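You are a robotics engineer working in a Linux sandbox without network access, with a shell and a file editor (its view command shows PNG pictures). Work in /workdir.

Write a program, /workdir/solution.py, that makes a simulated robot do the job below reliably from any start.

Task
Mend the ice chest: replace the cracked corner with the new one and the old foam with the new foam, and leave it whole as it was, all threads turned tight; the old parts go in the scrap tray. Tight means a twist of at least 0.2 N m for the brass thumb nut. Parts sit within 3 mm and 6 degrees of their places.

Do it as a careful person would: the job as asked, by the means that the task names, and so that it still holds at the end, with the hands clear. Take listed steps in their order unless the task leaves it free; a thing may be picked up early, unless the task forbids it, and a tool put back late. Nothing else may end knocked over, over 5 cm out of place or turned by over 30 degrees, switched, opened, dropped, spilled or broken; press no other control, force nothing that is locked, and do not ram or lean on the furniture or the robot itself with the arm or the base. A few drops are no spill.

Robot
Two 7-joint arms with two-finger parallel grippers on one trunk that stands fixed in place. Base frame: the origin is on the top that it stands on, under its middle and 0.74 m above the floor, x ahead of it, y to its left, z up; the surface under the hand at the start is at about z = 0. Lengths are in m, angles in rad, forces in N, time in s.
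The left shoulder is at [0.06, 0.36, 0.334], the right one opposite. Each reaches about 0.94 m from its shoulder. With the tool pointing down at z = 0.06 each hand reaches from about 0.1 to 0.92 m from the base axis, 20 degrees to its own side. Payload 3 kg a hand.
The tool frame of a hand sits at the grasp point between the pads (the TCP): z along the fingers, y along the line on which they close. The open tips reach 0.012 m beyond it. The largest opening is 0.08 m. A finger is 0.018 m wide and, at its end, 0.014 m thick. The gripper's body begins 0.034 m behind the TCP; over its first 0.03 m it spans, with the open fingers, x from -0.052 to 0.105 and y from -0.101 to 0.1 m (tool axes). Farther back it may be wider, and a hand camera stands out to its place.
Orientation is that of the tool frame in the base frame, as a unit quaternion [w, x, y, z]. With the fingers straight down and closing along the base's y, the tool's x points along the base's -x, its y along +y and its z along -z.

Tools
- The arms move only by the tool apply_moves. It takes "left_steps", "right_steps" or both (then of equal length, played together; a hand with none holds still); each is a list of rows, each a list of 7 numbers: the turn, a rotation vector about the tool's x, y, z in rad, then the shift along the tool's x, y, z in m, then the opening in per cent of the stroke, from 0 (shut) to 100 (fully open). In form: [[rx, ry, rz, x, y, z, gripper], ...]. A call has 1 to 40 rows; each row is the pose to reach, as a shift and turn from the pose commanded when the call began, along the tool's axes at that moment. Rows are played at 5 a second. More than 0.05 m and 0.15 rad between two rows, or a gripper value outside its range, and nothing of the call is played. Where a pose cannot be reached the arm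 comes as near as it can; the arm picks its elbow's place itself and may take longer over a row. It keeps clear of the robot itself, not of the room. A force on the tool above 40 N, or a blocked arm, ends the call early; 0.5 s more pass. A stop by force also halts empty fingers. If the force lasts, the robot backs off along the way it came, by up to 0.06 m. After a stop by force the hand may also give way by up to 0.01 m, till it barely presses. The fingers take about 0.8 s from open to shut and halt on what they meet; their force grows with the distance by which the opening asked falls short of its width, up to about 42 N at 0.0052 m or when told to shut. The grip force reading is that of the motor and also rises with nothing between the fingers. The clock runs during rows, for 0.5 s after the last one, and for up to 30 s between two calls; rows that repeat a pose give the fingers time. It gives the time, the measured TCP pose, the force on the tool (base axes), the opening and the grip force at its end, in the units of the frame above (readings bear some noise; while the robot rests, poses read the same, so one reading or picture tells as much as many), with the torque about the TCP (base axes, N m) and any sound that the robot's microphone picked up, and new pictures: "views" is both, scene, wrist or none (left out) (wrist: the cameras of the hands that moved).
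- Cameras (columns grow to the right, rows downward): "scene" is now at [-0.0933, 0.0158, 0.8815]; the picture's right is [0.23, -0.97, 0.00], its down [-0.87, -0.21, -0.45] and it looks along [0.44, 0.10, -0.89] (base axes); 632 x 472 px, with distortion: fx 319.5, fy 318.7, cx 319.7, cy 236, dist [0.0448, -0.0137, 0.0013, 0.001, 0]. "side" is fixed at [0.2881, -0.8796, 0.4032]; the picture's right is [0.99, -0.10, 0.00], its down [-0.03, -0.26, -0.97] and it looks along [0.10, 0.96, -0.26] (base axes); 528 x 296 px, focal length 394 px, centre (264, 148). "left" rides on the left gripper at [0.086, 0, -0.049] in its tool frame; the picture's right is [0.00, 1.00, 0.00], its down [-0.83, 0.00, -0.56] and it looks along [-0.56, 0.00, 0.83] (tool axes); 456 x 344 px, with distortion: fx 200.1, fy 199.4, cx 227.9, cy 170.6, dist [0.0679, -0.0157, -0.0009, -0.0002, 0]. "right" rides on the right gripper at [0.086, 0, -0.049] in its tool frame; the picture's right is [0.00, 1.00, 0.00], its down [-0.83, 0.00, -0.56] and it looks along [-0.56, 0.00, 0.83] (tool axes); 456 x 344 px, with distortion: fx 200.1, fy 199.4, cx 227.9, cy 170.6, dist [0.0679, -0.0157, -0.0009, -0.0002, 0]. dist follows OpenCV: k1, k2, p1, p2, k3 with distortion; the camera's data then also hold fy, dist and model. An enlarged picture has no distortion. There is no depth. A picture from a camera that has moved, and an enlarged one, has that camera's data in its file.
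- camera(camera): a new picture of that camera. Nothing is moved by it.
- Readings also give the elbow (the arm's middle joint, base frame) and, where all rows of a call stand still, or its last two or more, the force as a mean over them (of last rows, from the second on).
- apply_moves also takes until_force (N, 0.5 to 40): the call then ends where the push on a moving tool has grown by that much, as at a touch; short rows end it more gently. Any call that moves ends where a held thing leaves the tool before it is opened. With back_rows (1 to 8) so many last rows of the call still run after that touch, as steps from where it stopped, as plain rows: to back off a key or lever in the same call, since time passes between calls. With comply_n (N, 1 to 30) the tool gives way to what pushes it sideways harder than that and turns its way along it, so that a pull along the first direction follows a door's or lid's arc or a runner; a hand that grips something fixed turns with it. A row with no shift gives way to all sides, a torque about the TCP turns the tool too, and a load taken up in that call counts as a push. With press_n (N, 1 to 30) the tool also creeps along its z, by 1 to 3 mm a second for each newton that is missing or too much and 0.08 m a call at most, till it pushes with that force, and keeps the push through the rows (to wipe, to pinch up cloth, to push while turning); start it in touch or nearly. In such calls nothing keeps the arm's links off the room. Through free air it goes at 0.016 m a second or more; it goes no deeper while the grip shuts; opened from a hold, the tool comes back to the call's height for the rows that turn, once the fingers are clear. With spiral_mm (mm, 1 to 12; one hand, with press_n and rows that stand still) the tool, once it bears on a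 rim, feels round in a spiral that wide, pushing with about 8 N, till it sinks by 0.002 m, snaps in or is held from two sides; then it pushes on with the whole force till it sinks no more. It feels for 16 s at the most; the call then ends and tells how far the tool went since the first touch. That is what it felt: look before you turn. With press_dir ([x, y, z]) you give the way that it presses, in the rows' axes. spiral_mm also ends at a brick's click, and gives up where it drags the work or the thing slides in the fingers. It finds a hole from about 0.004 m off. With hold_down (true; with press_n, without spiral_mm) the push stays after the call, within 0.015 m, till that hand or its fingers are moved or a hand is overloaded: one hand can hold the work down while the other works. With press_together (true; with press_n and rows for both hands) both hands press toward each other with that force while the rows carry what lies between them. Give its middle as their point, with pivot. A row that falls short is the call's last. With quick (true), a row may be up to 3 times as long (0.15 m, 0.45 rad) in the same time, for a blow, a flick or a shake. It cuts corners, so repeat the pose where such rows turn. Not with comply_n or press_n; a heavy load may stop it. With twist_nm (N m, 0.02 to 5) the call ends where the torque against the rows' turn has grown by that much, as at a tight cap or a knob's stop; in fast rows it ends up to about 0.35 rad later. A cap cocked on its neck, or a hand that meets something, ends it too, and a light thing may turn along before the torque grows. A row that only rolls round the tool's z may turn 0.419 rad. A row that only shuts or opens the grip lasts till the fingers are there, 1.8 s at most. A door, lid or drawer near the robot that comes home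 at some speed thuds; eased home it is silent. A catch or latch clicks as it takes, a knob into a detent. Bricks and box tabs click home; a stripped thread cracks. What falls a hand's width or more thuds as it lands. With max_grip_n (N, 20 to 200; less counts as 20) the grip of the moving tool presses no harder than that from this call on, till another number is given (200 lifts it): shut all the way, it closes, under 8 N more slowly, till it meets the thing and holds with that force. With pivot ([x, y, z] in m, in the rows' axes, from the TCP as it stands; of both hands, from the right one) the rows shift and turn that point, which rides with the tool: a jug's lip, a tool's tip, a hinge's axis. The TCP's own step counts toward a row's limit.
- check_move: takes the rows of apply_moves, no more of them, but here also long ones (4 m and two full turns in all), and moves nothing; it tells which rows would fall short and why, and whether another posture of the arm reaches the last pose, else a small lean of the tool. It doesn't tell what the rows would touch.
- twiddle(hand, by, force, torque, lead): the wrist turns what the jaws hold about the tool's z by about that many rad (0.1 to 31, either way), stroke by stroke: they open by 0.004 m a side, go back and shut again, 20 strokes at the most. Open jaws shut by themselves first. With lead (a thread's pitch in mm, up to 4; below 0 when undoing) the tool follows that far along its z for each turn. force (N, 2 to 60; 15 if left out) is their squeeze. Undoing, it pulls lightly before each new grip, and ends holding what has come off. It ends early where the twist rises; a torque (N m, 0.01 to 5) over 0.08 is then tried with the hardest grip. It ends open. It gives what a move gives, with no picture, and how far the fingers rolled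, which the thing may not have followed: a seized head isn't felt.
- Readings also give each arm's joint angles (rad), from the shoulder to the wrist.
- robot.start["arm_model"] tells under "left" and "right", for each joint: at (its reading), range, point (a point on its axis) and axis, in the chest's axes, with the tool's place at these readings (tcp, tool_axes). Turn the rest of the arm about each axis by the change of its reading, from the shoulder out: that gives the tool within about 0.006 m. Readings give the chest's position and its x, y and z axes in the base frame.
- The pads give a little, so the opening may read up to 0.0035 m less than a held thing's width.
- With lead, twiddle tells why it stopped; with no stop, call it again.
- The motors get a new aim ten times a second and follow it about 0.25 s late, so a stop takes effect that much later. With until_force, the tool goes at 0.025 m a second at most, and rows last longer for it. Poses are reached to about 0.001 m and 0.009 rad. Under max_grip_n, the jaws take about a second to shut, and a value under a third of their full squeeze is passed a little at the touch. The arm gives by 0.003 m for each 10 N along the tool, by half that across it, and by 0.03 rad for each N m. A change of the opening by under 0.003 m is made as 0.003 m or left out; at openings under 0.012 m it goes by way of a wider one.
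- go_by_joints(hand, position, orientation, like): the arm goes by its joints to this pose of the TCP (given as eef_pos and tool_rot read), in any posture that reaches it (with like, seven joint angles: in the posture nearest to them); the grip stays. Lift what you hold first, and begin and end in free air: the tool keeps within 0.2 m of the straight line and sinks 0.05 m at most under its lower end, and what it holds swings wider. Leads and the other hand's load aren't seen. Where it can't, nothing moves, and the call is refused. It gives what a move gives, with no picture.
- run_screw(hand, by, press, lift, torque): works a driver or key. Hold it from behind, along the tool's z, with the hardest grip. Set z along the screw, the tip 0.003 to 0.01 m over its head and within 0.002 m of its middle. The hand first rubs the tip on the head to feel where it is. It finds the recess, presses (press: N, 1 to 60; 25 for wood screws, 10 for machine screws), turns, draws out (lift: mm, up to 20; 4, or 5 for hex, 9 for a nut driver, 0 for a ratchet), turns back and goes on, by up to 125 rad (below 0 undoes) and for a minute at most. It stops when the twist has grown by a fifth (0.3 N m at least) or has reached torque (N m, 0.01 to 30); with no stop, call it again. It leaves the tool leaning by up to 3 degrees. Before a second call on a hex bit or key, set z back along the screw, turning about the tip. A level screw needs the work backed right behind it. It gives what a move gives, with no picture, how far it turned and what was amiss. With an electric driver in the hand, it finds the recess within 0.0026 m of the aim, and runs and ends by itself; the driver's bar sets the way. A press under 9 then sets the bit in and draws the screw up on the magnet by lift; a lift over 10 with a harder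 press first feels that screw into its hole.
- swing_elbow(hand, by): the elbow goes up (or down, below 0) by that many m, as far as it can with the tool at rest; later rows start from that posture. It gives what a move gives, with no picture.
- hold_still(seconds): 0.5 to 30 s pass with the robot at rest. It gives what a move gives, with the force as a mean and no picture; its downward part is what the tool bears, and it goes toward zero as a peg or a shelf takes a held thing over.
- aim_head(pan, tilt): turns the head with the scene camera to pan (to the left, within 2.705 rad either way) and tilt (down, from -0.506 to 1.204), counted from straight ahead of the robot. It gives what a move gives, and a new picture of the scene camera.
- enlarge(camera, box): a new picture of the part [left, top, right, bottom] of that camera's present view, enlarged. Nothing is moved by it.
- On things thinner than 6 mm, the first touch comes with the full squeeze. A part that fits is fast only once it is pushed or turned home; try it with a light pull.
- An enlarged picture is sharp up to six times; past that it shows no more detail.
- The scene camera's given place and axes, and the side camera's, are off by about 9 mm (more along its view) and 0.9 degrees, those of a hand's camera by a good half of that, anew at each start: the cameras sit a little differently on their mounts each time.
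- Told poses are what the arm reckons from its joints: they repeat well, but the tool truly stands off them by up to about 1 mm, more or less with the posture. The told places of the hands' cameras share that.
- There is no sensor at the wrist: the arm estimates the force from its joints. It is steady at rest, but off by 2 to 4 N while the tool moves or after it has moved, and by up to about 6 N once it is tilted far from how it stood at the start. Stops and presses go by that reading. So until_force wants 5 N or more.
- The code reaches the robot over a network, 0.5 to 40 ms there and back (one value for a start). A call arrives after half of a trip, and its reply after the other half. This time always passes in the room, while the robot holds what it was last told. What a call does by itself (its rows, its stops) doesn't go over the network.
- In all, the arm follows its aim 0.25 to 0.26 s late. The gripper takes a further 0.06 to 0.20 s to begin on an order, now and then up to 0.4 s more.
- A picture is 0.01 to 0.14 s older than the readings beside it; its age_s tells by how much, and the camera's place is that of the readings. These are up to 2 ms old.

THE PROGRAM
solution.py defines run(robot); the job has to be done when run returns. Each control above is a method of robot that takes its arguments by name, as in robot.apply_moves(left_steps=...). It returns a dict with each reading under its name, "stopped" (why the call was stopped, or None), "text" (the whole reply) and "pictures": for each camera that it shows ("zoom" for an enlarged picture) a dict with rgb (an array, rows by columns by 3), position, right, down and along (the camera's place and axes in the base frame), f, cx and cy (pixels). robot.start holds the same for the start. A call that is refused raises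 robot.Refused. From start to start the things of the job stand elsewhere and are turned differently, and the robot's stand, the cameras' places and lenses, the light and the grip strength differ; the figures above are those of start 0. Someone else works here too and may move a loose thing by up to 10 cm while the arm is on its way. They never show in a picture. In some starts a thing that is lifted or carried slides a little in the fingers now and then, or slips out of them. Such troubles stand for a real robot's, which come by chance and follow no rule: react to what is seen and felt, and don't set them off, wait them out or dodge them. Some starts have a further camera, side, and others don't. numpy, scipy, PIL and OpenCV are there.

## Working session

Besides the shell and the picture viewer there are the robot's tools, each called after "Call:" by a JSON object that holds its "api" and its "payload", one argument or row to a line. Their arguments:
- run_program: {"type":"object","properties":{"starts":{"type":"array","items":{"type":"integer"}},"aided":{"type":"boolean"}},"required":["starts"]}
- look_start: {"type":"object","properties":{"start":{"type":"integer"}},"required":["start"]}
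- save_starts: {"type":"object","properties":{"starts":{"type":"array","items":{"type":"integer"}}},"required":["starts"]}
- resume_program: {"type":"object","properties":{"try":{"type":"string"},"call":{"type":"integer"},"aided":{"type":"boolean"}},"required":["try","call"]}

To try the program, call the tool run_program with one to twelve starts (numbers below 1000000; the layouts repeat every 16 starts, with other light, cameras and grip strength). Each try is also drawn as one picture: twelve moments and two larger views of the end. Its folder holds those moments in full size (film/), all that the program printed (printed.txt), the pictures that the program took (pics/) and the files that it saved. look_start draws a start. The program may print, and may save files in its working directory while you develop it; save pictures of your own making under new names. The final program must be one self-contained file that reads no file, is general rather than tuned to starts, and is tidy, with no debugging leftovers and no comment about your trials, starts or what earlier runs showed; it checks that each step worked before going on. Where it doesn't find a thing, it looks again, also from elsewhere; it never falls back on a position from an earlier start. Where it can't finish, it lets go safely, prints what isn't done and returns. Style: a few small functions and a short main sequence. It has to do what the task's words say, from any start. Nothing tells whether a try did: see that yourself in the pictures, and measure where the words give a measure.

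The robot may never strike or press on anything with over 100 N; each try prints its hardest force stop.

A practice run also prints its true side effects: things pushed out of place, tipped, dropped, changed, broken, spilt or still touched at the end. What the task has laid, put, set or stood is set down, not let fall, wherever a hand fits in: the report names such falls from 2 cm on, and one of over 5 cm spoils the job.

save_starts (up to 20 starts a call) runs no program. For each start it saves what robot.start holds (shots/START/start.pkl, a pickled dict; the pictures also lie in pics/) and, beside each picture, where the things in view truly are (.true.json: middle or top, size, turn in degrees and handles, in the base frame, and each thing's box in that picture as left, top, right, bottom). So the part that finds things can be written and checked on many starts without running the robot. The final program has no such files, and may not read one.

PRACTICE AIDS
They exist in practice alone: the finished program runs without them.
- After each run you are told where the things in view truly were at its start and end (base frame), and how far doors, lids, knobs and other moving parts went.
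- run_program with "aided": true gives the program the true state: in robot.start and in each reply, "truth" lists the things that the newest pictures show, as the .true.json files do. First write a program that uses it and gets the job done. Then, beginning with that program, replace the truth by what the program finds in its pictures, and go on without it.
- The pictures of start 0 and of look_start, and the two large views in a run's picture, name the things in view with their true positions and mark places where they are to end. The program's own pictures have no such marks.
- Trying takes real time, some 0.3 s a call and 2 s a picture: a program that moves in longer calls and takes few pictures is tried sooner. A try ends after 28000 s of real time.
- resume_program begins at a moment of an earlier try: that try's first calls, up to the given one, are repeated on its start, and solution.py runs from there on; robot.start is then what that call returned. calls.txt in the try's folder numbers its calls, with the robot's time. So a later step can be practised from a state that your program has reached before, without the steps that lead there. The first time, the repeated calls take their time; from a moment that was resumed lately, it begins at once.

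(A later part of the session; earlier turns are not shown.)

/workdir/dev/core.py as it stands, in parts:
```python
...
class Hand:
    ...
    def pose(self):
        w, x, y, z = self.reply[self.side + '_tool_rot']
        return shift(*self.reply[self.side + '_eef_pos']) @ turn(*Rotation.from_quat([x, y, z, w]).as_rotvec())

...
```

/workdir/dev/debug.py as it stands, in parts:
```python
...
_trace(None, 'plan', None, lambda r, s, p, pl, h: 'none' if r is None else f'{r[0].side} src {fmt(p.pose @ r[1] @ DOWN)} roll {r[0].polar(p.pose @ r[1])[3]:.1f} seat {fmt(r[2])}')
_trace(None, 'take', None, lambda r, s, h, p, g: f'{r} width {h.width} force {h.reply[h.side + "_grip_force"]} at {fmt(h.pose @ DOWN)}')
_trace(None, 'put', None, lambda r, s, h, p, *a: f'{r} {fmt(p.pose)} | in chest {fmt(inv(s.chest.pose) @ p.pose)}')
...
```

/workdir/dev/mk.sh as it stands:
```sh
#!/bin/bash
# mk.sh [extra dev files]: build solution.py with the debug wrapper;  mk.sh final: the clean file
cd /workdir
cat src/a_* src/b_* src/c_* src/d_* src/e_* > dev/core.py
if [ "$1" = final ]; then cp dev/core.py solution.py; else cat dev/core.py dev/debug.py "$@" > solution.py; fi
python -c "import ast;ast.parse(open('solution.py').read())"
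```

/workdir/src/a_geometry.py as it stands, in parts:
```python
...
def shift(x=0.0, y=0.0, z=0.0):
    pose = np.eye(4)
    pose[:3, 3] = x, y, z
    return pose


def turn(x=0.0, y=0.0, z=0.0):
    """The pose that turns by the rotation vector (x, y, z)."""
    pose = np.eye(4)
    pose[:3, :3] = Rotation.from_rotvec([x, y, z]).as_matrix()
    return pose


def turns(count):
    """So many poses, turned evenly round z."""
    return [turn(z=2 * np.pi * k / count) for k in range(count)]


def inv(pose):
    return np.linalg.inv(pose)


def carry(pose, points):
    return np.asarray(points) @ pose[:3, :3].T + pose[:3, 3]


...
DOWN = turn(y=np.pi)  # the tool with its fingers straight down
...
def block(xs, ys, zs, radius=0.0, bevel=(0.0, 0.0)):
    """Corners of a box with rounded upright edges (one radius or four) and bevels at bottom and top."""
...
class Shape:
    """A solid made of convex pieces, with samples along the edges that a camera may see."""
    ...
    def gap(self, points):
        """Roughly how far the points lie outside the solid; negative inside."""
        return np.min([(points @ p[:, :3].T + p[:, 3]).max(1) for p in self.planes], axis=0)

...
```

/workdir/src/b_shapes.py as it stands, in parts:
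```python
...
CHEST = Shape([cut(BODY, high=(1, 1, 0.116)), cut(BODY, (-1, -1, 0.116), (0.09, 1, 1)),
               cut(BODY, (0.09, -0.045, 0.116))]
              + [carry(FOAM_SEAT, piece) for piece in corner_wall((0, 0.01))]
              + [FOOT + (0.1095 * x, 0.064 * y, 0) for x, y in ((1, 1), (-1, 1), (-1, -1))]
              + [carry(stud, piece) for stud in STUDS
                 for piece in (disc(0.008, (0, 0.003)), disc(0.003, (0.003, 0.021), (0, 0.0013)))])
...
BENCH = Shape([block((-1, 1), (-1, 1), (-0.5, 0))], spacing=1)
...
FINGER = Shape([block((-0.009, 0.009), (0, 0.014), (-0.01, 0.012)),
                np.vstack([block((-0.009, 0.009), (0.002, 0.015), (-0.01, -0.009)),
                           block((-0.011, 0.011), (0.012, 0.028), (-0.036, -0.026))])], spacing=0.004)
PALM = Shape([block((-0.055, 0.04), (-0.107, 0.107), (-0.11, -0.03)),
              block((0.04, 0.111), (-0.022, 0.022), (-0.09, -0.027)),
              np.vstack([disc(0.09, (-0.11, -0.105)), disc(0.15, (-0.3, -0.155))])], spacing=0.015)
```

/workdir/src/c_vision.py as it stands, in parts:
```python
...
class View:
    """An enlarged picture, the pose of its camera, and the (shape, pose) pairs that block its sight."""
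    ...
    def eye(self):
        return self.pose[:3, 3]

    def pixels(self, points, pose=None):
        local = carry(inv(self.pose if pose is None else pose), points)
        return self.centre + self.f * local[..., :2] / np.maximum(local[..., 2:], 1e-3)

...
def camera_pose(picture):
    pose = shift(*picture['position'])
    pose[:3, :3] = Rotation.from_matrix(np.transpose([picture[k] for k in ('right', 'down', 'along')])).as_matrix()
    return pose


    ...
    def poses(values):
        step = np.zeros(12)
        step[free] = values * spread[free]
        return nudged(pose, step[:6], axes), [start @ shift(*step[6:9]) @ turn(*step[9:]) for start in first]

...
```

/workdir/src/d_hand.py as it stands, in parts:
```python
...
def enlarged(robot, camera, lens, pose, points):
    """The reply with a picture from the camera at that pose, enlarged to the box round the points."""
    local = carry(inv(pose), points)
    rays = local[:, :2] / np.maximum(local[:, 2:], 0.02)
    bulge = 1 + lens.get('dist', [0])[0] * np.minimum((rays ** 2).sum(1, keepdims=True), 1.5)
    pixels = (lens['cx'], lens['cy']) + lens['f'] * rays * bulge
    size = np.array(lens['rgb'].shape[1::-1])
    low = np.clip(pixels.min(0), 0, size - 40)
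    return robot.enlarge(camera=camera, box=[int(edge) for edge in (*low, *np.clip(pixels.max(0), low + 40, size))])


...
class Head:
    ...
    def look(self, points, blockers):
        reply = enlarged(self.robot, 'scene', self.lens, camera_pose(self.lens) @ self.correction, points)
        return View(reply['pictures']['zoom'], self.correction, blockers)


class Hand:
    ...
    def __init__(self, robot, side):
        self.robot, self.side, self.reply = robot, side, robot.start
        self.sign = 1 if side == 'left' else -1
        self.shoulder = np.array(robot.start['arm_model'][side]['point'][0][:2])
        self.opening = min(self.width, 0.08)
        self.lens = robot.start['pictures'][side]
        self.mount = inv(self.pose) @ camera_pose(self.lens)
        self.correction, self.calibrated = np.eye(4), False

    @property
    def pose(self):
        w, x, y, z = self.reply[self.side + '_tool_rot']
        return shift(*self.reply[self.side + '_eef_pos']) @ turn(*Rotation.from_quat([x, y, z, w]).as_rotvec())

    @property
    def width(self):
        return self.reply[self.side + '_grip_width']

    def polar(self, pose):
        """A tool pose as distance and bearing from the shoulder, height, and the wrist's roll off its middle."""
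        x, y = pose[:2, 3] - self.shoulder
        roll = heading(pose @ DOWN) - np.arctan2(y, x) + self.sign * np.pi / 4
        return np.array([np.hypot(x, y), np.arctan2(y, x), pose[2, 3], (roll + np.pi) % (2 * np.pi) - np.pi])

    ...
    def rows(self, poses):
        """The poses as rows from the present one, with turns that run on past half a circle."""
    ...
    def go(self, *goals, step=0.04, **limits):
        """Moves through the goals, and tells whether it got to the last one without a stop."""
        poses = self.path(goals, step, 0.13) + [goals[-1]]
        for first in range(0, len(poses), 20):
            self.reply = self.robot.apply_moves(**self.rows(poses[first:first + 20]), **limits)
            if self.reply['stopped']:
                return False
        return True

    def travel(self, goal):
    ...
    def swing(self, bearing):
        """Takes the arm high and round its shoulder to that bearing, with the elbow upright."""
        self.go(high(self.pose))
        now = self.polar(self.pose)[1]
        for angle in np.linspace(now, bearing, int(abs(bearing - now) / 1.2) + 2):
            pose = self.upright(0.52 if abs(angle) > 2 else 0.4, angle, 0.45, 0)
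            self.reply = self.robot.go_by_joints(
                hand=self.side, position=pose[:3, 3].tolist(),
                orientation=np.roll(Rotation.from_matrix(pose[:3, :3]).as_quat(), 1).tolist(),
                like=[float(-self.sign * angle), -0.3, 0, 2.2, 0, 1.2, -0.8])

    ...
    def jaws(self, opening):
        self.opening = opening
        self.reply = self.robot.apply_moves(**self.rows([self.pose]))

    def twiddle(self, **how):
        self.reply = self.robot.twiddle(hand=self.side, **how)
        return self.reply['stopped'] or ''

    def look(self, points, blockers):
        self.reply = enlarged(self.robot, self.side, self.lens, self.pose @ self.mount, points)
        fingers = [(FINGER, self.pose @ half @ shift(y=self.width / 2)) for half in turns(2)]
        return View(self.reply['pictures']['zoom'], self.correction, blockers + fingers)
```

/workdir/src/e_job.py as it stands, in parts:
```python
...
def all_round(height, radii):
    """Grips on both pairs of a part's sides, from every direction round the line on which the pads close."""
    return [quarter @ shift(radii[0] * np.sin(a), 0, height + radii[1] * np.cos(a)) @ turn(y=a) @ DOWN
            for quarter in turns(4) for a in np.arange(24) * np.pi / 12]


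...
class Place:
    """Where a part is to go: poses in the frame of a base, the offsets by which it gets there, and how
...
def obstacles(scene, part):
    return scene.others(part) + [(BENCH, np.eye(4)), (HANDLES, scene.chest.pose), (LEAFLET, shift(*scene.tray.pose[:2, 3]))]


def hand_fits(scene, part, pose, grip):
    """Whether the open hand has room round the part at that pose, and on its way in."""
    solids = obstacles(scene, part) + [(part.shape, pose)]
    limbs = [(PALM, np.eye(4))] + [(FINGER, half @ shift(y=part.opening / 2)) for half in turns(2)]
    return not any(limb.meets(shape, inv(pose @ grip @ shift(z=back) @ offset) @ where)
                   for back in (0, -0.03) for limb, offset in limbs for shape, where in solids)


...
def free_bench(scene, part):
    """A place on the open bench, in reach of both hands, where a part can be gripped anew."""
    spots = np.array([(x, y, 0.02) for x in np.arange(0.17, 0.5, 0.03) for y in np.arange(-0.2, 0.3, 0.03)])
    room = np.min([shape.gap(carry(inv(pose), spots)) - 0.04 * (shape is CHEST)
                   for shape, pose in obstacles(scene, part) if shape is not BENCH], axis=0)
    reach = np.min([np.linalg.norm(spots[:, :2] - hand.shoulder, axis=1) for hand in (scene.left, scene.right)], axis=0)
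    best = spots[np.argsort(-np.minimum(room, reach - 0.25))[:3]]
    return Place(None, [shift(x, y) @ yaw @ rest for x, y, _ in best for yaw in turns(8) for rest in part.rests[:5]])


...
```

```bash
cd /workdir; python - <<'E'
p='src/b_shapes.py'; s=open(p).read()
s=s[:s.index("PALM = Shape")]+'''PALM = Shape([block((-0.055, 0.04), (-0.107, 0.107), (-0.16, -0.03)), block((0.04, 0.111), (-0.022, 0.022), (-0.1, -0.027))],
             spacing=0.015)
WRIST = Shape([block((-0.06, 0.16), (-0.09, 0.09), (-0.3, -0.15), 0.05)], spacing=0.03)  # x toward the shoulder


'''
open(p,'w').write(s)
p='src/e_job.py'; s=open(p).read()
s=s.replace('''    return [quarter @ shift(radii[0] * np.sin(a), 0, height + radii[1] * np.cos(a)) @ turn(y=a) @ DOWN
''','''    return [quarter @ shift(radii[0] * np.sin(a), 0, height + (radii[1] + 0.012 * abs(np.sin(a))) * np.cos(a))
            @ turn(y=a) @ DOWN
''')
s=s.replace('''def hand_fits(scene, part, pose, grip):
    """Whether the open hand has room round the part at that pose, and on its way in."""
    solids = obstacles(scene, part) + [(part.shape, pose)]
    limbs = [(PALM, np.eye(4))] + [(FINGER, half @ shift(y=part.opening / 2)) for half in turns(2)]
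''','''def hand_fits(scene, hand, part, pose, grip):
    """Whether the open hand has room round the part at that pose, and on its way in."""
    solids = obstacles(scene, part) + [(part.shape, pose)]
    x, y, _ = carry(inv(pose @ grip), [*hand.shoulder, pose[2, 3]])
    limbs = [(PALM, np.eye(4)), (WRIST, turn(z=np.arctan2(y, x)))]
    limbs += [(FINGER, half @ shift(y=part.opening / 2)) for half in turns(2)]
''')
s=s.replace("hand_fits(scene, part,","hand_fits(scene, hand, part,")
s=s.replace('''    spots = np.array([(x, y, 0.02) for x in np.arange(0.17, 0.5, 0.03) for y in np.arange(-0.2, 0.3, 0.03)])''','''    spots = np.array([(x, y, 0.0) for x in np.arange(0.15, 0.56, 0.03) for y in np.arange(-0.2, 0.3, 0.03)])''')
open(p,'w').write(s)
E
dev/mk.sh; timeout 550 python /tmp/pl.py
```

```text
 0 |mb nut R0 |mb nut R0 |mp bar R0 |corner R0 |d foam R0 |w foam R15 |corner R22 |mp bar R0 |mb nut R0 |mb nut R0 1s
 1 |mb nut R0 |mb nut R0 |mp bar R0 |corner R0 |d foam R0 |w foam R0 |corner L22>(0.54,0.30) R15 |mp bar R0 |mb nut R0 |mb nut R0 1s
 2 |mb nut R0 |mb nut R0 |mp bar R0 |corner R0 |d foam R0 |w foam R0 |corner R0 |mp bar R0 |mb nut R0 |mb nut R0 1s
 3 |mb nut R0 |mb nut R0 |mp bar R0 |corner R0 |d foam R0 |w foam R15 |corner R0 |mp bar R0 |mb nut R0 |mb nut R0 1s
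 4 |mb nut R0 |mb nut R0 |mp bar R0 |corner R0 |d foam R0 |w foam R15 |corner R15 |mp bar R0 |mb nut R0 |mb nut R0 1s
 5 |mb nut R0 |mb nut R0 |mp bar R0 |corner R0 |d foam R0 |w foam R0 |corner R0 |mp bar R0 |mb nut R0 |mb nut R0 1s
 6 |mb nut R0 |mb nut R0 |mp bar R0 |corner R0 |d foam R0 |w foam R15 |corner R0 |mp bar R0 |mb nut R0 |mb nut R0 1s
 7 |mb nut R0 |mb nut R0 |mp bar R0 |corner R0 |d foam R0 |w foam L30>(0.54,0.22) R15 |corner R22 |mp bar R0 |mb nut R0 |mb nut R0 1s
 8 |mb nut R0 |mb nut R0 |mp bar R0 |corner R0 |d foam R0 |w foam R0 |corner R33 |mp bar R0 |mb nut R0 |mb nut R0 1s
 9 |mb nut R0 |mb nut R0 |mp bar R0 |corner R0 |d foam R0 |w foam R0 |corner R0 |mp bar R0 |mb nut R0 |mb nut R0 1s
10 |mb nut R0 |mb nut R0 |mp bar R0 |corner R0 |d foam R0 |w foam R0 |corner R22 |mp bar R0 |mb nut R0 |mb nut R0 1s
11 |mb nut R0 |mb nut R0 |mp bar R0 |corner R0 |d foam R0 |w foam R0 |corner R0 |mp bar R0 |mb nut R0 |mb nut R0 1s
12 |mb nut R0 |mb nut R0 |mp bar R0 |corner R0 |d foam R0 |w foam R0 |corner R22 |mp bar R0 |mb nut R0 |mb nut R0 1s
13 |mb nut R0 |mb nut R0 |mp bar R0 |corner R0 |d foam R0 |w foam R15 |corner L15>(0.13,-0.02) R0 |mp bar R0 |mb nut R0 |mb nut R0 2s
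14 |mb nut R0 |mb nut R0 |mp bar R0 |corner R0 |d foam R0 |w foam R0 |corner R22 |mp bar R0 |mb nut R0 |mb nut R0 1s
15 |mb nut R0 |mb nut R0 |mp bar R0 |corner R0 |d foam R0 |w foam L15>(0.54,0.28) R0 |corner R22 |mp bar R0 |mb nut R0 |mb nut R0 1s
```

```bash
cd /workdir; python - <<'E'
p='src/e_job.py'; s=open(p).read()
a=s.index("    room = np.min("); b=s.index("    return Place(None")
s=s[:a]+'''    room = [shape.gap(carry(inv(pose), spots)) - 0.04 * (shape is CHEST)
            for shape, pose in obstacles(scene, part) if shape is not BENCH]
    room += [np.linalg.norm(spots[:, :2] - hand.shoulder, axis=1) - 0.24 for hand in (scene.left, scene.right)]
    room += [spots[:, 0] - 0.1, np.full(len(spots), 0.08)]
    best = spots[np.argsort(0.05 * np.linalg.norm(spots, axis=1) - np.min(room, axis=0))[:3]]
'''+s[b:]
open(p,'w').write(s)
E
dev/mk.sh; timeout 550 python /tmp/pl.py | grep '>' | cut -c50-
```

```text
 foam R0 |w foam R0 |corner L22>(0.43,-0.04) R0 |mp bar R0 |mb nut R0 |mb nut R0 1s
 foam R0 |w foam L30>(0.27,-0.02) R0 |corner R22 |mp bar R0 |mb nut R0 |mb nut R0 1s
 foam R0 |w foam R15 |corner L15>(0.16,-0.05) R0 |mp bar R0 |mb nut R0 |mb nut R0 1s
 foam R0 |w foam L15>(0.39,0.10) R0 |corner R22 |mp bar R0 |mb nut R0 |mb nut R0 1s
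```

Call:
{"api": "run_program", "payload": {
  "starts": [160,161,162,167]
}}

```text
start 160: the program ran to its end; ended at 44 s after 33 calls; force stops 0; side effects: none; picture: runs/009_start160/film.png
truly, at the start (base frame, m): ice chest middle [0.406, 0.22, 0.089], turned -95.0 degrees; new corner middle [0.127, -0.001, 0.016], turned -6.0 degrees; new foam middle [0.22, 0.151, 0.028], turned -117.0 degrees; clamp bar middle [0.373, 0.148, 0.16], turned -50.0 degrees; brass thumb nut middle [0.344, 0.182, 0.17], turned -95.0 degrees; brass thumb nut middle [0.401, 0.114, 0.17], turned -95.0 degrees; cracked corner middle [0.35, 0.128, 0.152], turned -95.0 degrees; corner scrap top [0.45, -0.116, 0.004], turned -86.0 degrees; chest leaflet middle [0.642, -0.175, 0.133], turned -88.0 degrees; scrap tray middle [0.45, -0.116, 0.015], turned -86.0 degrees
truly, at the end (base frame, m): ice chest middle [0.406, 0.22, 0.089], turned -95.0 degrees; new corner middle [0.127, -0.001, 0.016], turned -6.0 degrees; new foam middle [0.22, 0.151, 0.028], turned -117.0 degrees; clamp bar middle [0.373, 0.148, 0.16], turned -50.0 degrees; brass thumb nut middle [0.344, 0.182, 0.17], turned -95.0 degrees; brass thumb nut middle [0.401, 0.114, 0.17], turned -95.0 degrees; cracked corner middle [0.35, 0.128, 0.152], turned -95.0 degrees; corner scrap top [0.45, -0.116, 0.004], turned -86.0 degrees; scrap tray middle [0.45, -0.116, 0.015], turned -86.0 degrees
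^^^^^^^^^^^^^^^^^^^^^^^^^^^^^^^^^^^^^^^^^^^^^^^^^^^^^^^^^^^^^^
  File "solution.py", line 566, in look
    fingers = [(FINGER, self.pose @ half @ shift(y=self.width / 2)) for half in turns(2)]
                        ^^^^^^^^^
  File "solution.py", line 470, in pose
    w, x, y, z = self.reply[self.side + '_tool_rot']
                 ~~~~~~~~~~^^^^^^^^^^^^^^^^^^^^^^^^^
KeyError: 'right_tool_rot'

start 161: the program ran to its end; ended at 44 s after 34 calls; force stops 0; side effects: none; picture: runs/009_start161/film.png
truly, at the start (base frame, m): ice chest middle [0.218, 0.125, 0.089], turned -59.0 degrees; new corner middle [0.18, -0.26, 0.016], turned 101.0 degrees; new foam middle [0.42, 0.169, 0.028], turned 121.0 degrees; clamp bar middle [0.233, 0.047, 0.16], turned -14.0 degrees; brass thumb nut middle [0.191, 0.058, 0.17], turned -59.0 degrees; brass thumb nut middle [0.276, 0.036, 0.17], turned -59.0 degrees; cracked corner middle [0.226, 0.017, 0.152], turned -59.0 degrees; corner scrap top [0.443, -0.232, 0.004], turned -87.0 degrees; chest leaflet middle [0.637, -0.188, 0.133], turned -90.0 degrees; scrap tray middle [0.443, -0.232, 0.015], turned -87.0 degrees
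truly, at the end (base frame, m): ice chest middle [0.218, 0.125, 0.089], turned -59.0 degrees; new corner middle [0.18, -0.26, 0.016], turned 101.0 degrees; new foam middle [0.42, 0.169, 0.028], turned 121.0 degrees; clamp bar middle [0.233, 0.047, 0.16], turned -14.0 degrees; brass thumb nut middle [0.191, 0.058, 0.17], turned -59.0 degrees; brass thumb nut middle [0.276, 0.036, 0.17], turned -59.0 degrees; cracked corner middle [0.226, 0.017, 0.152], turned -59.0 degrees; corner scrap top [0.443, -0.232, 0.004], turned -87.0 degrees
^^^^^^^^^^^^^^^^^^^^^^^^^^^^^^^^^^^^^^^^^^^^^^^^^^^^^^^^^^^^^^
  File "solution.py", line 566, in look
    fingers = [(FINGER, self.pose @ half @ shift(y=self.width / 2)) for half in turns(2)]
                        ^^^^^^^^^
  File "solution.py", line 470, in pose
    w, x, y, z = self.reply[self.side + '_tool_rot']
                 ~~~~~~~~~~^^^^^^^^^^^^^^^^^^^^^^^^^
KeyError: 'right_tool_rot'

start 162: the program ran to its end; ended at 46 s after 36 calls; force stops 0; side effects: none; picture: runs/009_start162/film.png
truly, at the start (base frame, m): ice chest middle [0.314, 0.116, 0.089], turned -29.0 degrees; new corner middle [0.343, -0.177, 0.039], turned -90.0 degrees; new foam middle [0.214, -0.098, 0.028], turned 112.0 degrees; clamp bar middle [0.367, 0.056, 0.16], turned 16.0 degrees; brass thumb nut middle [0.325, 0.044, 0.17], turned -29.0 degrees; brass thumb nut middle [0.41, 0.068, 0.17], turned -29.0 degrees; cracked corner middle [0.376, 0.027, 0.152], turned -29.0 degrees; corner scrap top [0.46, -0.22, 0.004], turned -90.0 degrees; chest leaflet middle [0.641, -0.24, 0.133], turned -92.0 degrees; scrap tray middle [0.46, -0.22, 0.015], turned -90.0 degrees
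truly, at the end (base frame, m): ice chest middle [0.314, 0.116, 0.089], turned -29.0 degrees; new corner middle [0.343, -0.177, 0.039], turned -90.0 degrees; new foam middle [0.214, -0.098, 0.028], turned 112.0 degrees; clamp bar middle [0.367, 0.056, 0.16], turned 16.0 degrees; brass thumb nut middle [0.325, 0.044, 0.17], turned -29.0 degrees; brass thumb nut middle [0.41, 0.068, 0.17], turned -29.0 degrees; cracked corner middle [0.376, 0.027, 0.152], turned -29.0 degrees; corner scrap top [0.46, -0.22, 0.004], turned -90.0 degrees; scrap tray middle [0.46, -0.22, 0.015], turned -90.0 degrees
^^^^^^^^^^^^^^^^^^^^^^^^^^^^^^^^^^^^^^^^^^^^^^^^^^^^^^^^^^^^^^
  File "solution.py", line 566, in look
    fingers = [(FINGER, self.pose @ half @ shift(y=self.width / 2)) for half in turns(2)]
                        ^^^^^^^^^
  File "solution.py", line 470, in pose
    w, x, y, z = self.reply[self.side + '_tool_rot']
                 ~~~~~~~~~~^^^^^^^^^^^^^^^^^^^^^^^^^
KeyError: 'right_tool_rot'

start 167: the program ran to its end; ended at 43 s after 34 calls; force stops 0; side effects: none; picture: runs/009_start167/film.png
truly, at the start (base frame, m): ice chest middle [0.335, 0.203, 0.089], turned -105.0 degrees; new corner middle [0.119, -0.073, 0.016], turned 41.0 degrees; new foam middle [0.292, -0.02, 0.028], turned 92.0 degrees; clamp bar middle [0.29, 0.137, 0.16], turned -60.0 degrees; brass thumb nut middle [0.268, 0.175, 0.17], turned -105.0 degrees; brass thumb nut middle [0.312, 0.099, 0.17], turned -105.0 degrees; cracked corner middle [0.264, 0.122, 0.152], turned -105.0 degrees; corner scrap top [0.451, -0.193, 0.004], turned -92.0 degrees; chest leaflet middle [0.642, -0.152, 0.133], turned -89.0 degrees; scrap tray middle [0.451, -0.193, 0.015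], turned -92.0 degrees
truly, at the end (base frame, m): ice chest middle [0.335, 0.203, 0.089], turned -105.0 degrees; new corner middle [0.119, -0.073, 0.016], turned 41.0 degrees; new foam middle [0.292, -0.02, 0.028], turned 92.0 degrees; clamp bar middle [0.29, 0.137, 0.16], turned -60.0 degrees; brass thumb nut middle [0.268, 0.175, 0.17], turned -105.0 degrees; brass thumb nut middle [0.312, 0.099, 0.17], turned -105.0 degrees; cracked corner middle [0.264, 0.122, 0.152], turned -105.0 degrees; corner scrap top [0.451, -0.193, 0.004], turned -92.0 degrees
^^^^^^^^^^^^^^^^^^^^^^^^^^^^^^^^^^^^^^^^^^^^^^^^^^^^^^^^^^^^^^
  File "solution.py", line 566, in look
    fingers = [(FINGER, self.pose @ half @ shift(y=self.width / 2)) for half in turns(2)]
                        ^^^^^^^^^
  File "solution.py", line 470, in pose
    w, x, y, z = self.reply[self.side + '_tool_rot']
                 ~~~~~~~~~~^^^^^^^^^^^^^^^^^^^^^^^^^
KeyError: 'right_tool_rot'
```

```bash
cd /workdir; python - <<'E'
p='src/d_hand.py'; s=open(p).read()
s=s.replace('''    """The reply with a picture from the camera''','''    """A picture from the camera''')
s=s.replace('''    return robot.enlarge(camera=camera, box=[int(edge) for edge in (*low, *np.clip(pixels.max(0), low + 40, size))])
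''','''    box = [int(edge) for edge in (*low, *np.clip(pixels.max(0), low + 40, size))]
    return robot.enlarge(camera=camera, box=box)['pictures']['zoom']
''')
s=s.replace('''        reply = enlarged(self.robot, 'scene', self.lens, camera_pose(self.lens) @ self.correction, points)
        return View(reply['pictures']['zoom'], self.correction, blockers)
''','''        picture = enlarged(self.robot, 'scene', self.lens, camera_pose(self.lens) @ self.correction, points)
        return View(picture, self.correction, blockers)
''')
s=s.replace('''        self.robot, self.side, self.reply = robot, side, robot.start
        self.sign = 1 if side == 'left' else -1
''','''        self.robot, self.side, self.sign = robot, side, 1 if side == 'left' else -1
        self.read(robot.start)
''')
a=s.index("    @property\n    def pose"); b=s.index("    def polar")
s=s[:a]+'''    def read(self, reply):
        """Takes in the readings of a reply, and gives the reason for its stop, if any."""
        w, x, y, z = reply[self.side + '_tool_rot']
        self.pose = shift(*reply[self.side + '_eef_pos']) @ turn(*Rotation.from_quat([x, y, z, w]).as_rotvec())
        self.width = reply[self.side + '_grip_width']
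        return reply.get('stopped') or ''

'''+s[b:]
s=s.replace('''        for first in range(0, len(poses), 20):
            self.reply = self.robot.apply_moves(**self.rows(poses[first:first + 20]), **limits)
            if self.reply['stopped']:
                return False
        return True
''','''        return not any(self.read(self.robot.apply_moves(**self.rows(poses[first:first + 20]), **limits))
                       for first in range(0, len(poses), 20))
''')
s=s.replace("self.reply = self.robot.go_by_joints(","self.read(self.robot.go_by_joints(").replace("0, 2.2, 0, 1.2, -0.8])","0, 2.2, 0, 1.2, -0.8]))")
s=s.replace("self.reply = self.robot.apply_moves(**self.rows([self.pose]))","self.read(self.robot.apply_moves(**self.rows([self.pose])))")
s=s.replace('''        self.reply = self.robot.twiddle(hand=self.side, **how)
        return self.reply['stopped'] or \'\'
''','''        return self.read(self.robot.twiddle(hand=self.side, **how))
''')
s=s.replace('''        self.reply = enlarged(self.robot, self.side, self.lens, self.pose @ self.mount, points)
''','''        picture = enlarged(self.robot, self.side, self.lens, self.pose @ self.mount, points)
        self.pose = camera_pose(picture) @ inv(self.mount)
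''').replace("View(self.reply['pictures']['zoom'], self.correction, blockers + fingers)","View(picture, self.correction, blockers + fingers)")
open(p,'w').write(s)
p='dev/debug.py'; s=open(p).read()
s=s.replace(''' force {h.reply[h.side + "_grip_force"]}''','')
open(p,'w').write(s)
E
grep -n reply src/d_hand.py src/e_job.py; dev/mk.sh; cut -c1-170 runs/009_start161/log.txt | head -30
```

```text
src/d_hand.py:58:    def read(self, reply):
src/d_hand.py:59:        """Takes in the readings of a reply, and gives the reason for its stop, if any."""
src/d_hand.py:60:        w, x, y, z = reply[self.side + '_tool_rot']
src/d_hand.py:61:        self.pose = shift(*reply[self.side + '_eef_pos']) @ turn(*Rotation.from_quat([x, y, z, w]).as_rotvec())
src/d_hand.py:62:        self.width = reply[self.side + '_grip_width']
src/d_hand.py:63:        return reply.get('stopped') or ''
[  21.1]    v1 WHOLE credit 0.40 share 0.40 len 0.997 tint 0.42 [124 114 107] (318.0,-434.2,0.0) yaw 134.1 lean 0.0
[  21.1]    v2 WHOLE credit 0.76 share 0.76 len 1.894 tint 0.51 [161 161 153] (218.0,139.4,0.0) yaw -58.8 lean 0.0
[  21.1] spot -> True ice chest head (218.0,139.4,0.0) yaw -58.8 lean 0.0
[  21.1]    v3 TRAY credit 0.65 share 0.65 len 1.385 tint 0.39 [102  52  45] (440.1,-214.6,0.0) yaw -86.4 lean 0.0
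[  21.1] spot -> True scrap tray head (440.1,-214.6,0.0) yaw -86.4 lean 0.0
[  21.1]    v4 STAND credit 0.44 share 0.44 len 0.577 tint 0.27 [83 68 43] (330.7,-127.1,0.0) yaw -89.6 lean 0.0
[  21.1]    v5 STAND credit 0.43 share 0.43 len 0.562 tint 0.30 [143 139 126] (570.2,-165.5,0.0) yaw 90.5 lean 0.0
[  21.1]    v6 STAND credit 0.56 share 0.56 len 0.732 tint 0.55 [66 71 72] (331.6,-227.2,0.0) yaw -89.3 lean 0.0
[  21.1]    v7 STAND credit 0.12 share 0.45 len 0.626 tint 0.05 [104  77  61] (-32.0,-121.2,0.0) yaw 90.8 lean 0.0
[  21.1]    v7 STAND credit 0.40 share 0.40 len 0.533 tint 0.40 [52 44 38] (-99.2,-67.9,0.0) yaw 13.2 lean 0.0
[  21.1]    v8 STAND credit 0.39 share 0.39 len 0.512 tint 0.38 [52 44 38] (-99.1,89.7,0.0) yaw 166.1 lean 0.0
[  21.1] spot -> True stand head (331.6,-227.2,0.0) yaw -89.3 lean 0.0
[  21.1]    v9 FOAM credit 0.99 share 0.99 len 0.198 tint 0.51 [184 165  93] (413.4,184.2,-0.3) yaw 121.7 lean 0.6
[  21.1] spot -> True new foam head (413.4,184.2,-0.3) yaw 121.7 lean 0.6
[  21.1]    v10 CORNER credit 0.85 share 0.85 len 0.408 tint 0.67 [193 197 193] (189.9,-232.5,25.2) yaw 99.9 lean 21.6
[  21.1] spot -> True new corner head (189.9,-232.5,25.2) yaw 99.9 lean 21.6
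[  44.3] Traceback (most recent call last):
  File "solution.py", line 1020, in run
    try: (globals().get('dev_run') or _run)(_Spy(robot))
         ~~~~~~~~~~~~~~~~~~~~~~~~~~~~~~~~~~^^^^^^^^^^^^^
  File "solution.py", line 939, in run
    scene.survey()
    ~~~~~~~~~~~~^^
  File "solution.py", line 755, in survey
    self.calibrate(self.bring_out(self.right))
    ~~~~~~~~~~~~~~^^^^^^^^^^^^^^^^^^^^^^^^^^^^
  File "solution.py", line 987, in g
    r = f(*a, **k)
  File "solution.py", line 727, in calibrate
    views.append(hand.look(around(middle, 0.07 if views else 0.12), self.others(self.chest)))
```

Call:
{"api": "run_program", "payload": {
  "starts": [160,161,162,167]
}}

```text
start 160: the program ran to its end; ended at 608 s after 190 calls; force stops 0; side effects: none; picture: runs/010_start160/film.png
truly, at the start (base frame, m): ice chest middle [0.406, 0.22, 0.089], turned -95.0 degrees; new corner middle [0.127, -0.001, 0.016], turned -6.0 degrees; new foam middle [0.22, 0.151, 0.028], turned -117.0 degrees; clamp bar middle [0.373, 0.148, 0.16], turned -50.0 degrees; brass thumb nut middle [0.344, 0.182, 0.17], turned -95.0 degrees; brass thumb nut middle [0.401, 0.114, 0.17], turned -95.0 degrees; cracked corner middle [0.35, 0.128, 0.152], turned -95.0 degrees; corner scrap top [0.45, -0.116, 0.004], turned -86.0 degrees; chest leaflet middle [0.642, -0.175, 0.133], turned -88.0 degrees; scrap tray middle [0.45, -0.116, 0.015], turned -86.0 degrees
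truly, at the end (base frame, m): ice chest middle [0.404, 0.218, 0.089], turned -95.0 degrees; new corner middle [0.127, -0.001, 0.016], turned -6.0 degrees; new foam middle [0.22, 0.151, 0.028], turned -117.0 degrees; clamp bar middle [0.412, 0.262, 0.157], turned -5.0 degrees; brass thumb nut middle [0.378, 0.214, 0.158], turned -93.0 degrees; brass thumb nut middle [0.437, 0.209, 0.158], turned 80.0 degrees; cracked corner middle [0.442, -0.084, 0.02], turned 98.0 degrees; old foam middle [0.332, 0.113, 0.144], turned -95.0 degrees; corner scrap top [0.45, -0.116, 0.004], turned -86.0 degrees; scrap tray middle [0.45, -0.116, 0.015], turned -86.0 degrees
ray, [shift(x, 0, 0.004) @ yaw @ part.rests[0] for yaw in turns(8)], [(0, 0, 0.04)]))
    ~~~~^^^^^^^^^^^^^^^^^^^^^^^^^^^^^^^^^^^^^^^^^^^^^^^^^^^^^^^^^^^^^^^^^^^^^^^^^^^^^^^^^^^^^^^^^^^^^^^^^^^^^^^^^^
  File "solution.py", line 983, in g
    r = f(*a, **k)
  File "solution.py", line 920, in move
    raise Trouble(f'no hand gets at the {part.name}')
<run_path>.Trouble: no hand gets at the old foam

start 161: the program ran to its end; ended at 879 s after 371 calls; force stops 0; side effects: none; picture: runs/010_start161/film.png
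truly, at the start (base frame, m): ice chest middle [0.218, 0.125, 0.089], turned -59.0 degrees; new corner middle [0.18, -0.26, 0.016], turned 101.0 degrees; new foam middle [0.42, 0.169, 0.028], turned 121.0 degrees; clamp bar middle [0.233, 0.047, 0.16], turned -14.0 degrees; brass thumb nut middle [0.191, 0.058, 0.17], turned -59.0 degrees; brass thumb nut middle [0.276, 0.036, 0.17], turned -59.0 degrees; cracked corner middle [0.226, 0.017, 0.152], turned -59.0 degrees; corner scrap top [0.443, -0.232, 0.004], turned -87.0 degrees; chest leaflet middle [0.637, -0.188, 0.133], turned -90.0 degrees; scrap tray middle [0.443, -0.232, 0.015], turned -87.0 degrees
truly, at the end (base frame, m): ice chest middle [0.217, 0.124, 0.089], turned -60.0 degrees; new corner middle [0.391, 0.28, 0.025], turned -46.0 degrees; new foam middle [0.219, -0.002, 0.144], turned 31.0 degrees; clamp bar middle [0.197, 0.164, 0.157], turned -150.0 degrees; brass thumb nut middle [0.197, 0.107, 0.158], turned -61.0 degrees; brass thumb nut middle [0.248, 0.137, 0.158], turned -56.0 degrees; cracked corner middle [0.444, -0.185, 0.02], turned -133.0 degrees; old foam middle [0.447, -0.286, 0.032], turned -132.0 degrees; corner scrap top [0.443, -0.232, 0.004], turned -87.0 degrees
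, 0.052), (0.003, -0.003, 0.023), (0, 0, 0.023)]))
    ~~~~^^^^^^^^^^^^^^^^^^^^^^^^^^^^^^^^^^^^^^^^^^^^^^^^^^^^^^^^^^^^^^^^^^^^^^^^^^^^^^^^^^^^^^^^^^^^^^^^^^^^^^^^^^^^^^^^^^^^^^^
  File "solution.py", line 983, in g
    r = f(*a, **k)
  File "solution.py", line 926, in move
    raise Trouble(f'the {part.name} does not get to its place')
<run_path>.Trouble: the new corner does not get to its place

start 162: the program ran to its end; ended at 328 s after 137 calls; force stops 0; side effects: none; picture: runs/010_start162/film.png
truly, at the start (base frame, m): ice chest middle [0.314, 0.116, 0.089], turned -29.0 degrees; new corner middle [0.343, -0.177, 0.039], turned -90.0 degrees; new foam middle [0.214, -0.098, 0.028], turned 112.0 degrees; clamp bar middle [0.367, 0.056, 0.16], turned 16.0 degrees; brass thumb nut middle [0.325, 0.044, 0.17], turned -29.0 degrees; brass thumb nut middle [0.41, 0.068, 0.17], turned -29.0 degrees; cracked corner middle [0.376, 0.027, 0.152], turned -29.0 degrees; corner scrap top [0.46, -0.22, 0.004], turned -90.0 degrees; chest leaflet middle [0.641, -0.24, 0.133], turned -92.0 degrees; scrap tray middle [0.46, -0.22, 0.015], turned -90.0 degrees
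truly, at the end (base frame, m): ice chest middle [0.313, 0.111, 0.089], turned -30.0 degrees; new corner middle [0.343, -0.177, 0.039], turned -90.0 degrees; new foam middle [0.214, -0.098, 0.028], turned 112.0 degrees; clamp bar middle [0.365, 0.05, 0.16], turned 15.0 degrees; brass thumb nut middle [0.322, 0.039, 0.176], turned 122.0 degrees; brass thumb nut middle [0.407, 0.062, 0.17], turned -30.0 degrees; cracked corner middle [0.373, 0.021, 0.152], turned -30.0 degrees; corner scrap top [0.46, -0.22, 0.004], turned -90.0 degrees; scrap tray middle [0.46, -0.22, 0.015], turned -90.0 degrees; chest leaflet middle [0.641, -0.24, 0.133], turned -92.0 degrees
ine 890, in put
    recover(scene, part, hand.pose[:3, 3])
    ~~~~~~~^^^^^^^^^^^^^^^^^^^^^^^^^^^^^^^
  File "solution.py", line 983, in g
    r = f(*a, **k)
  File "solution.py", line 825, in recover
    scene.find(part, last)
    ~~~~~~~~~~^^^^^^^^^^^^
  File "solution.py", line 714, in find
    raise Trouble(f'the {thing.name} cannot be found')
<run_path>.Trouble: the thumb nut cannot be found

start 167: the program ran to its end; ended at 471 s after 77 calls; force stops 0; side effects: corner nut1 is still touched; picture: runs/010_start167/film.png
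truly, at the start (base frame, m): ice chest middle [0.335, 0.203, 0.089], turned -105.0 degrees; new corner middle [0.119, -0.073, 0.016], turned 41.0 degrees; new foam middle [0.292, -0.02, 0.028], turned 92.0 degrees; clamp bar middle [0.29, 0.137, 0.16], turned -60.0 degrees; brass thumb nut middle [0.268, 0.175, 0.17], turned -105.0 degrees; brass thumb nut middle [0.312, 0.099, 0.17], turned -105.0 degrees; cracked corner middle [0.264, 0.122, 0.152], turned -105.0 degrees; corner scrap top [0.451, -0.193, 0.004], turned -92.0 degrees; chest leaflet middle [0.642, -0.152, 0.133], turned -89.0 degrees; scrap tray middle [0.451, -0.193, 0.015], turned -92.0 degrees
truly, at the end (base frame, m): ice chest middle [0.333, 0.198, 0.089], turned -104.0 degrees; new corner middle [0.119, -0.073, 0.016], turned 41.0 degrees; new foam middle [0.292, -0.02, 0.028], turned 92.0 degrees; clamp bar middle [0.289, 0.132, 0.16], turned -59.0 degrees; brass thumb nut middle [0.308, 0.2, 0.158], turned -106.0 degrees; brass thumb nut middle [0.321, 0.11, 0.244], turned 104.0 degrees; cracked corner middle [0.263, 0.117, 0.152], turned -104.0 degrees; corner scrap top [0.451, -0.193, 0.004], turned -92.0 degrees; scrap tray middle [0.451, -0.193, 0.015], turned -92.0 degrees; chest leaflet middle [0.642, -0.152, 0.133], turned -89.0 degrees
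~~~~~~~~~~~~~~~~~~~~~^^^^^^^^^^^^^^^^^^^^^^^^^^^^^^^^^^^^^^^^^^^^^^^^
  File "solution.py", line 1003, in g
    try: r = f(**k)
             ~^^^^^
           ~~~~~~~~~~~~^^
Refused: row 1 steps farther than a row can; nothing moved
```

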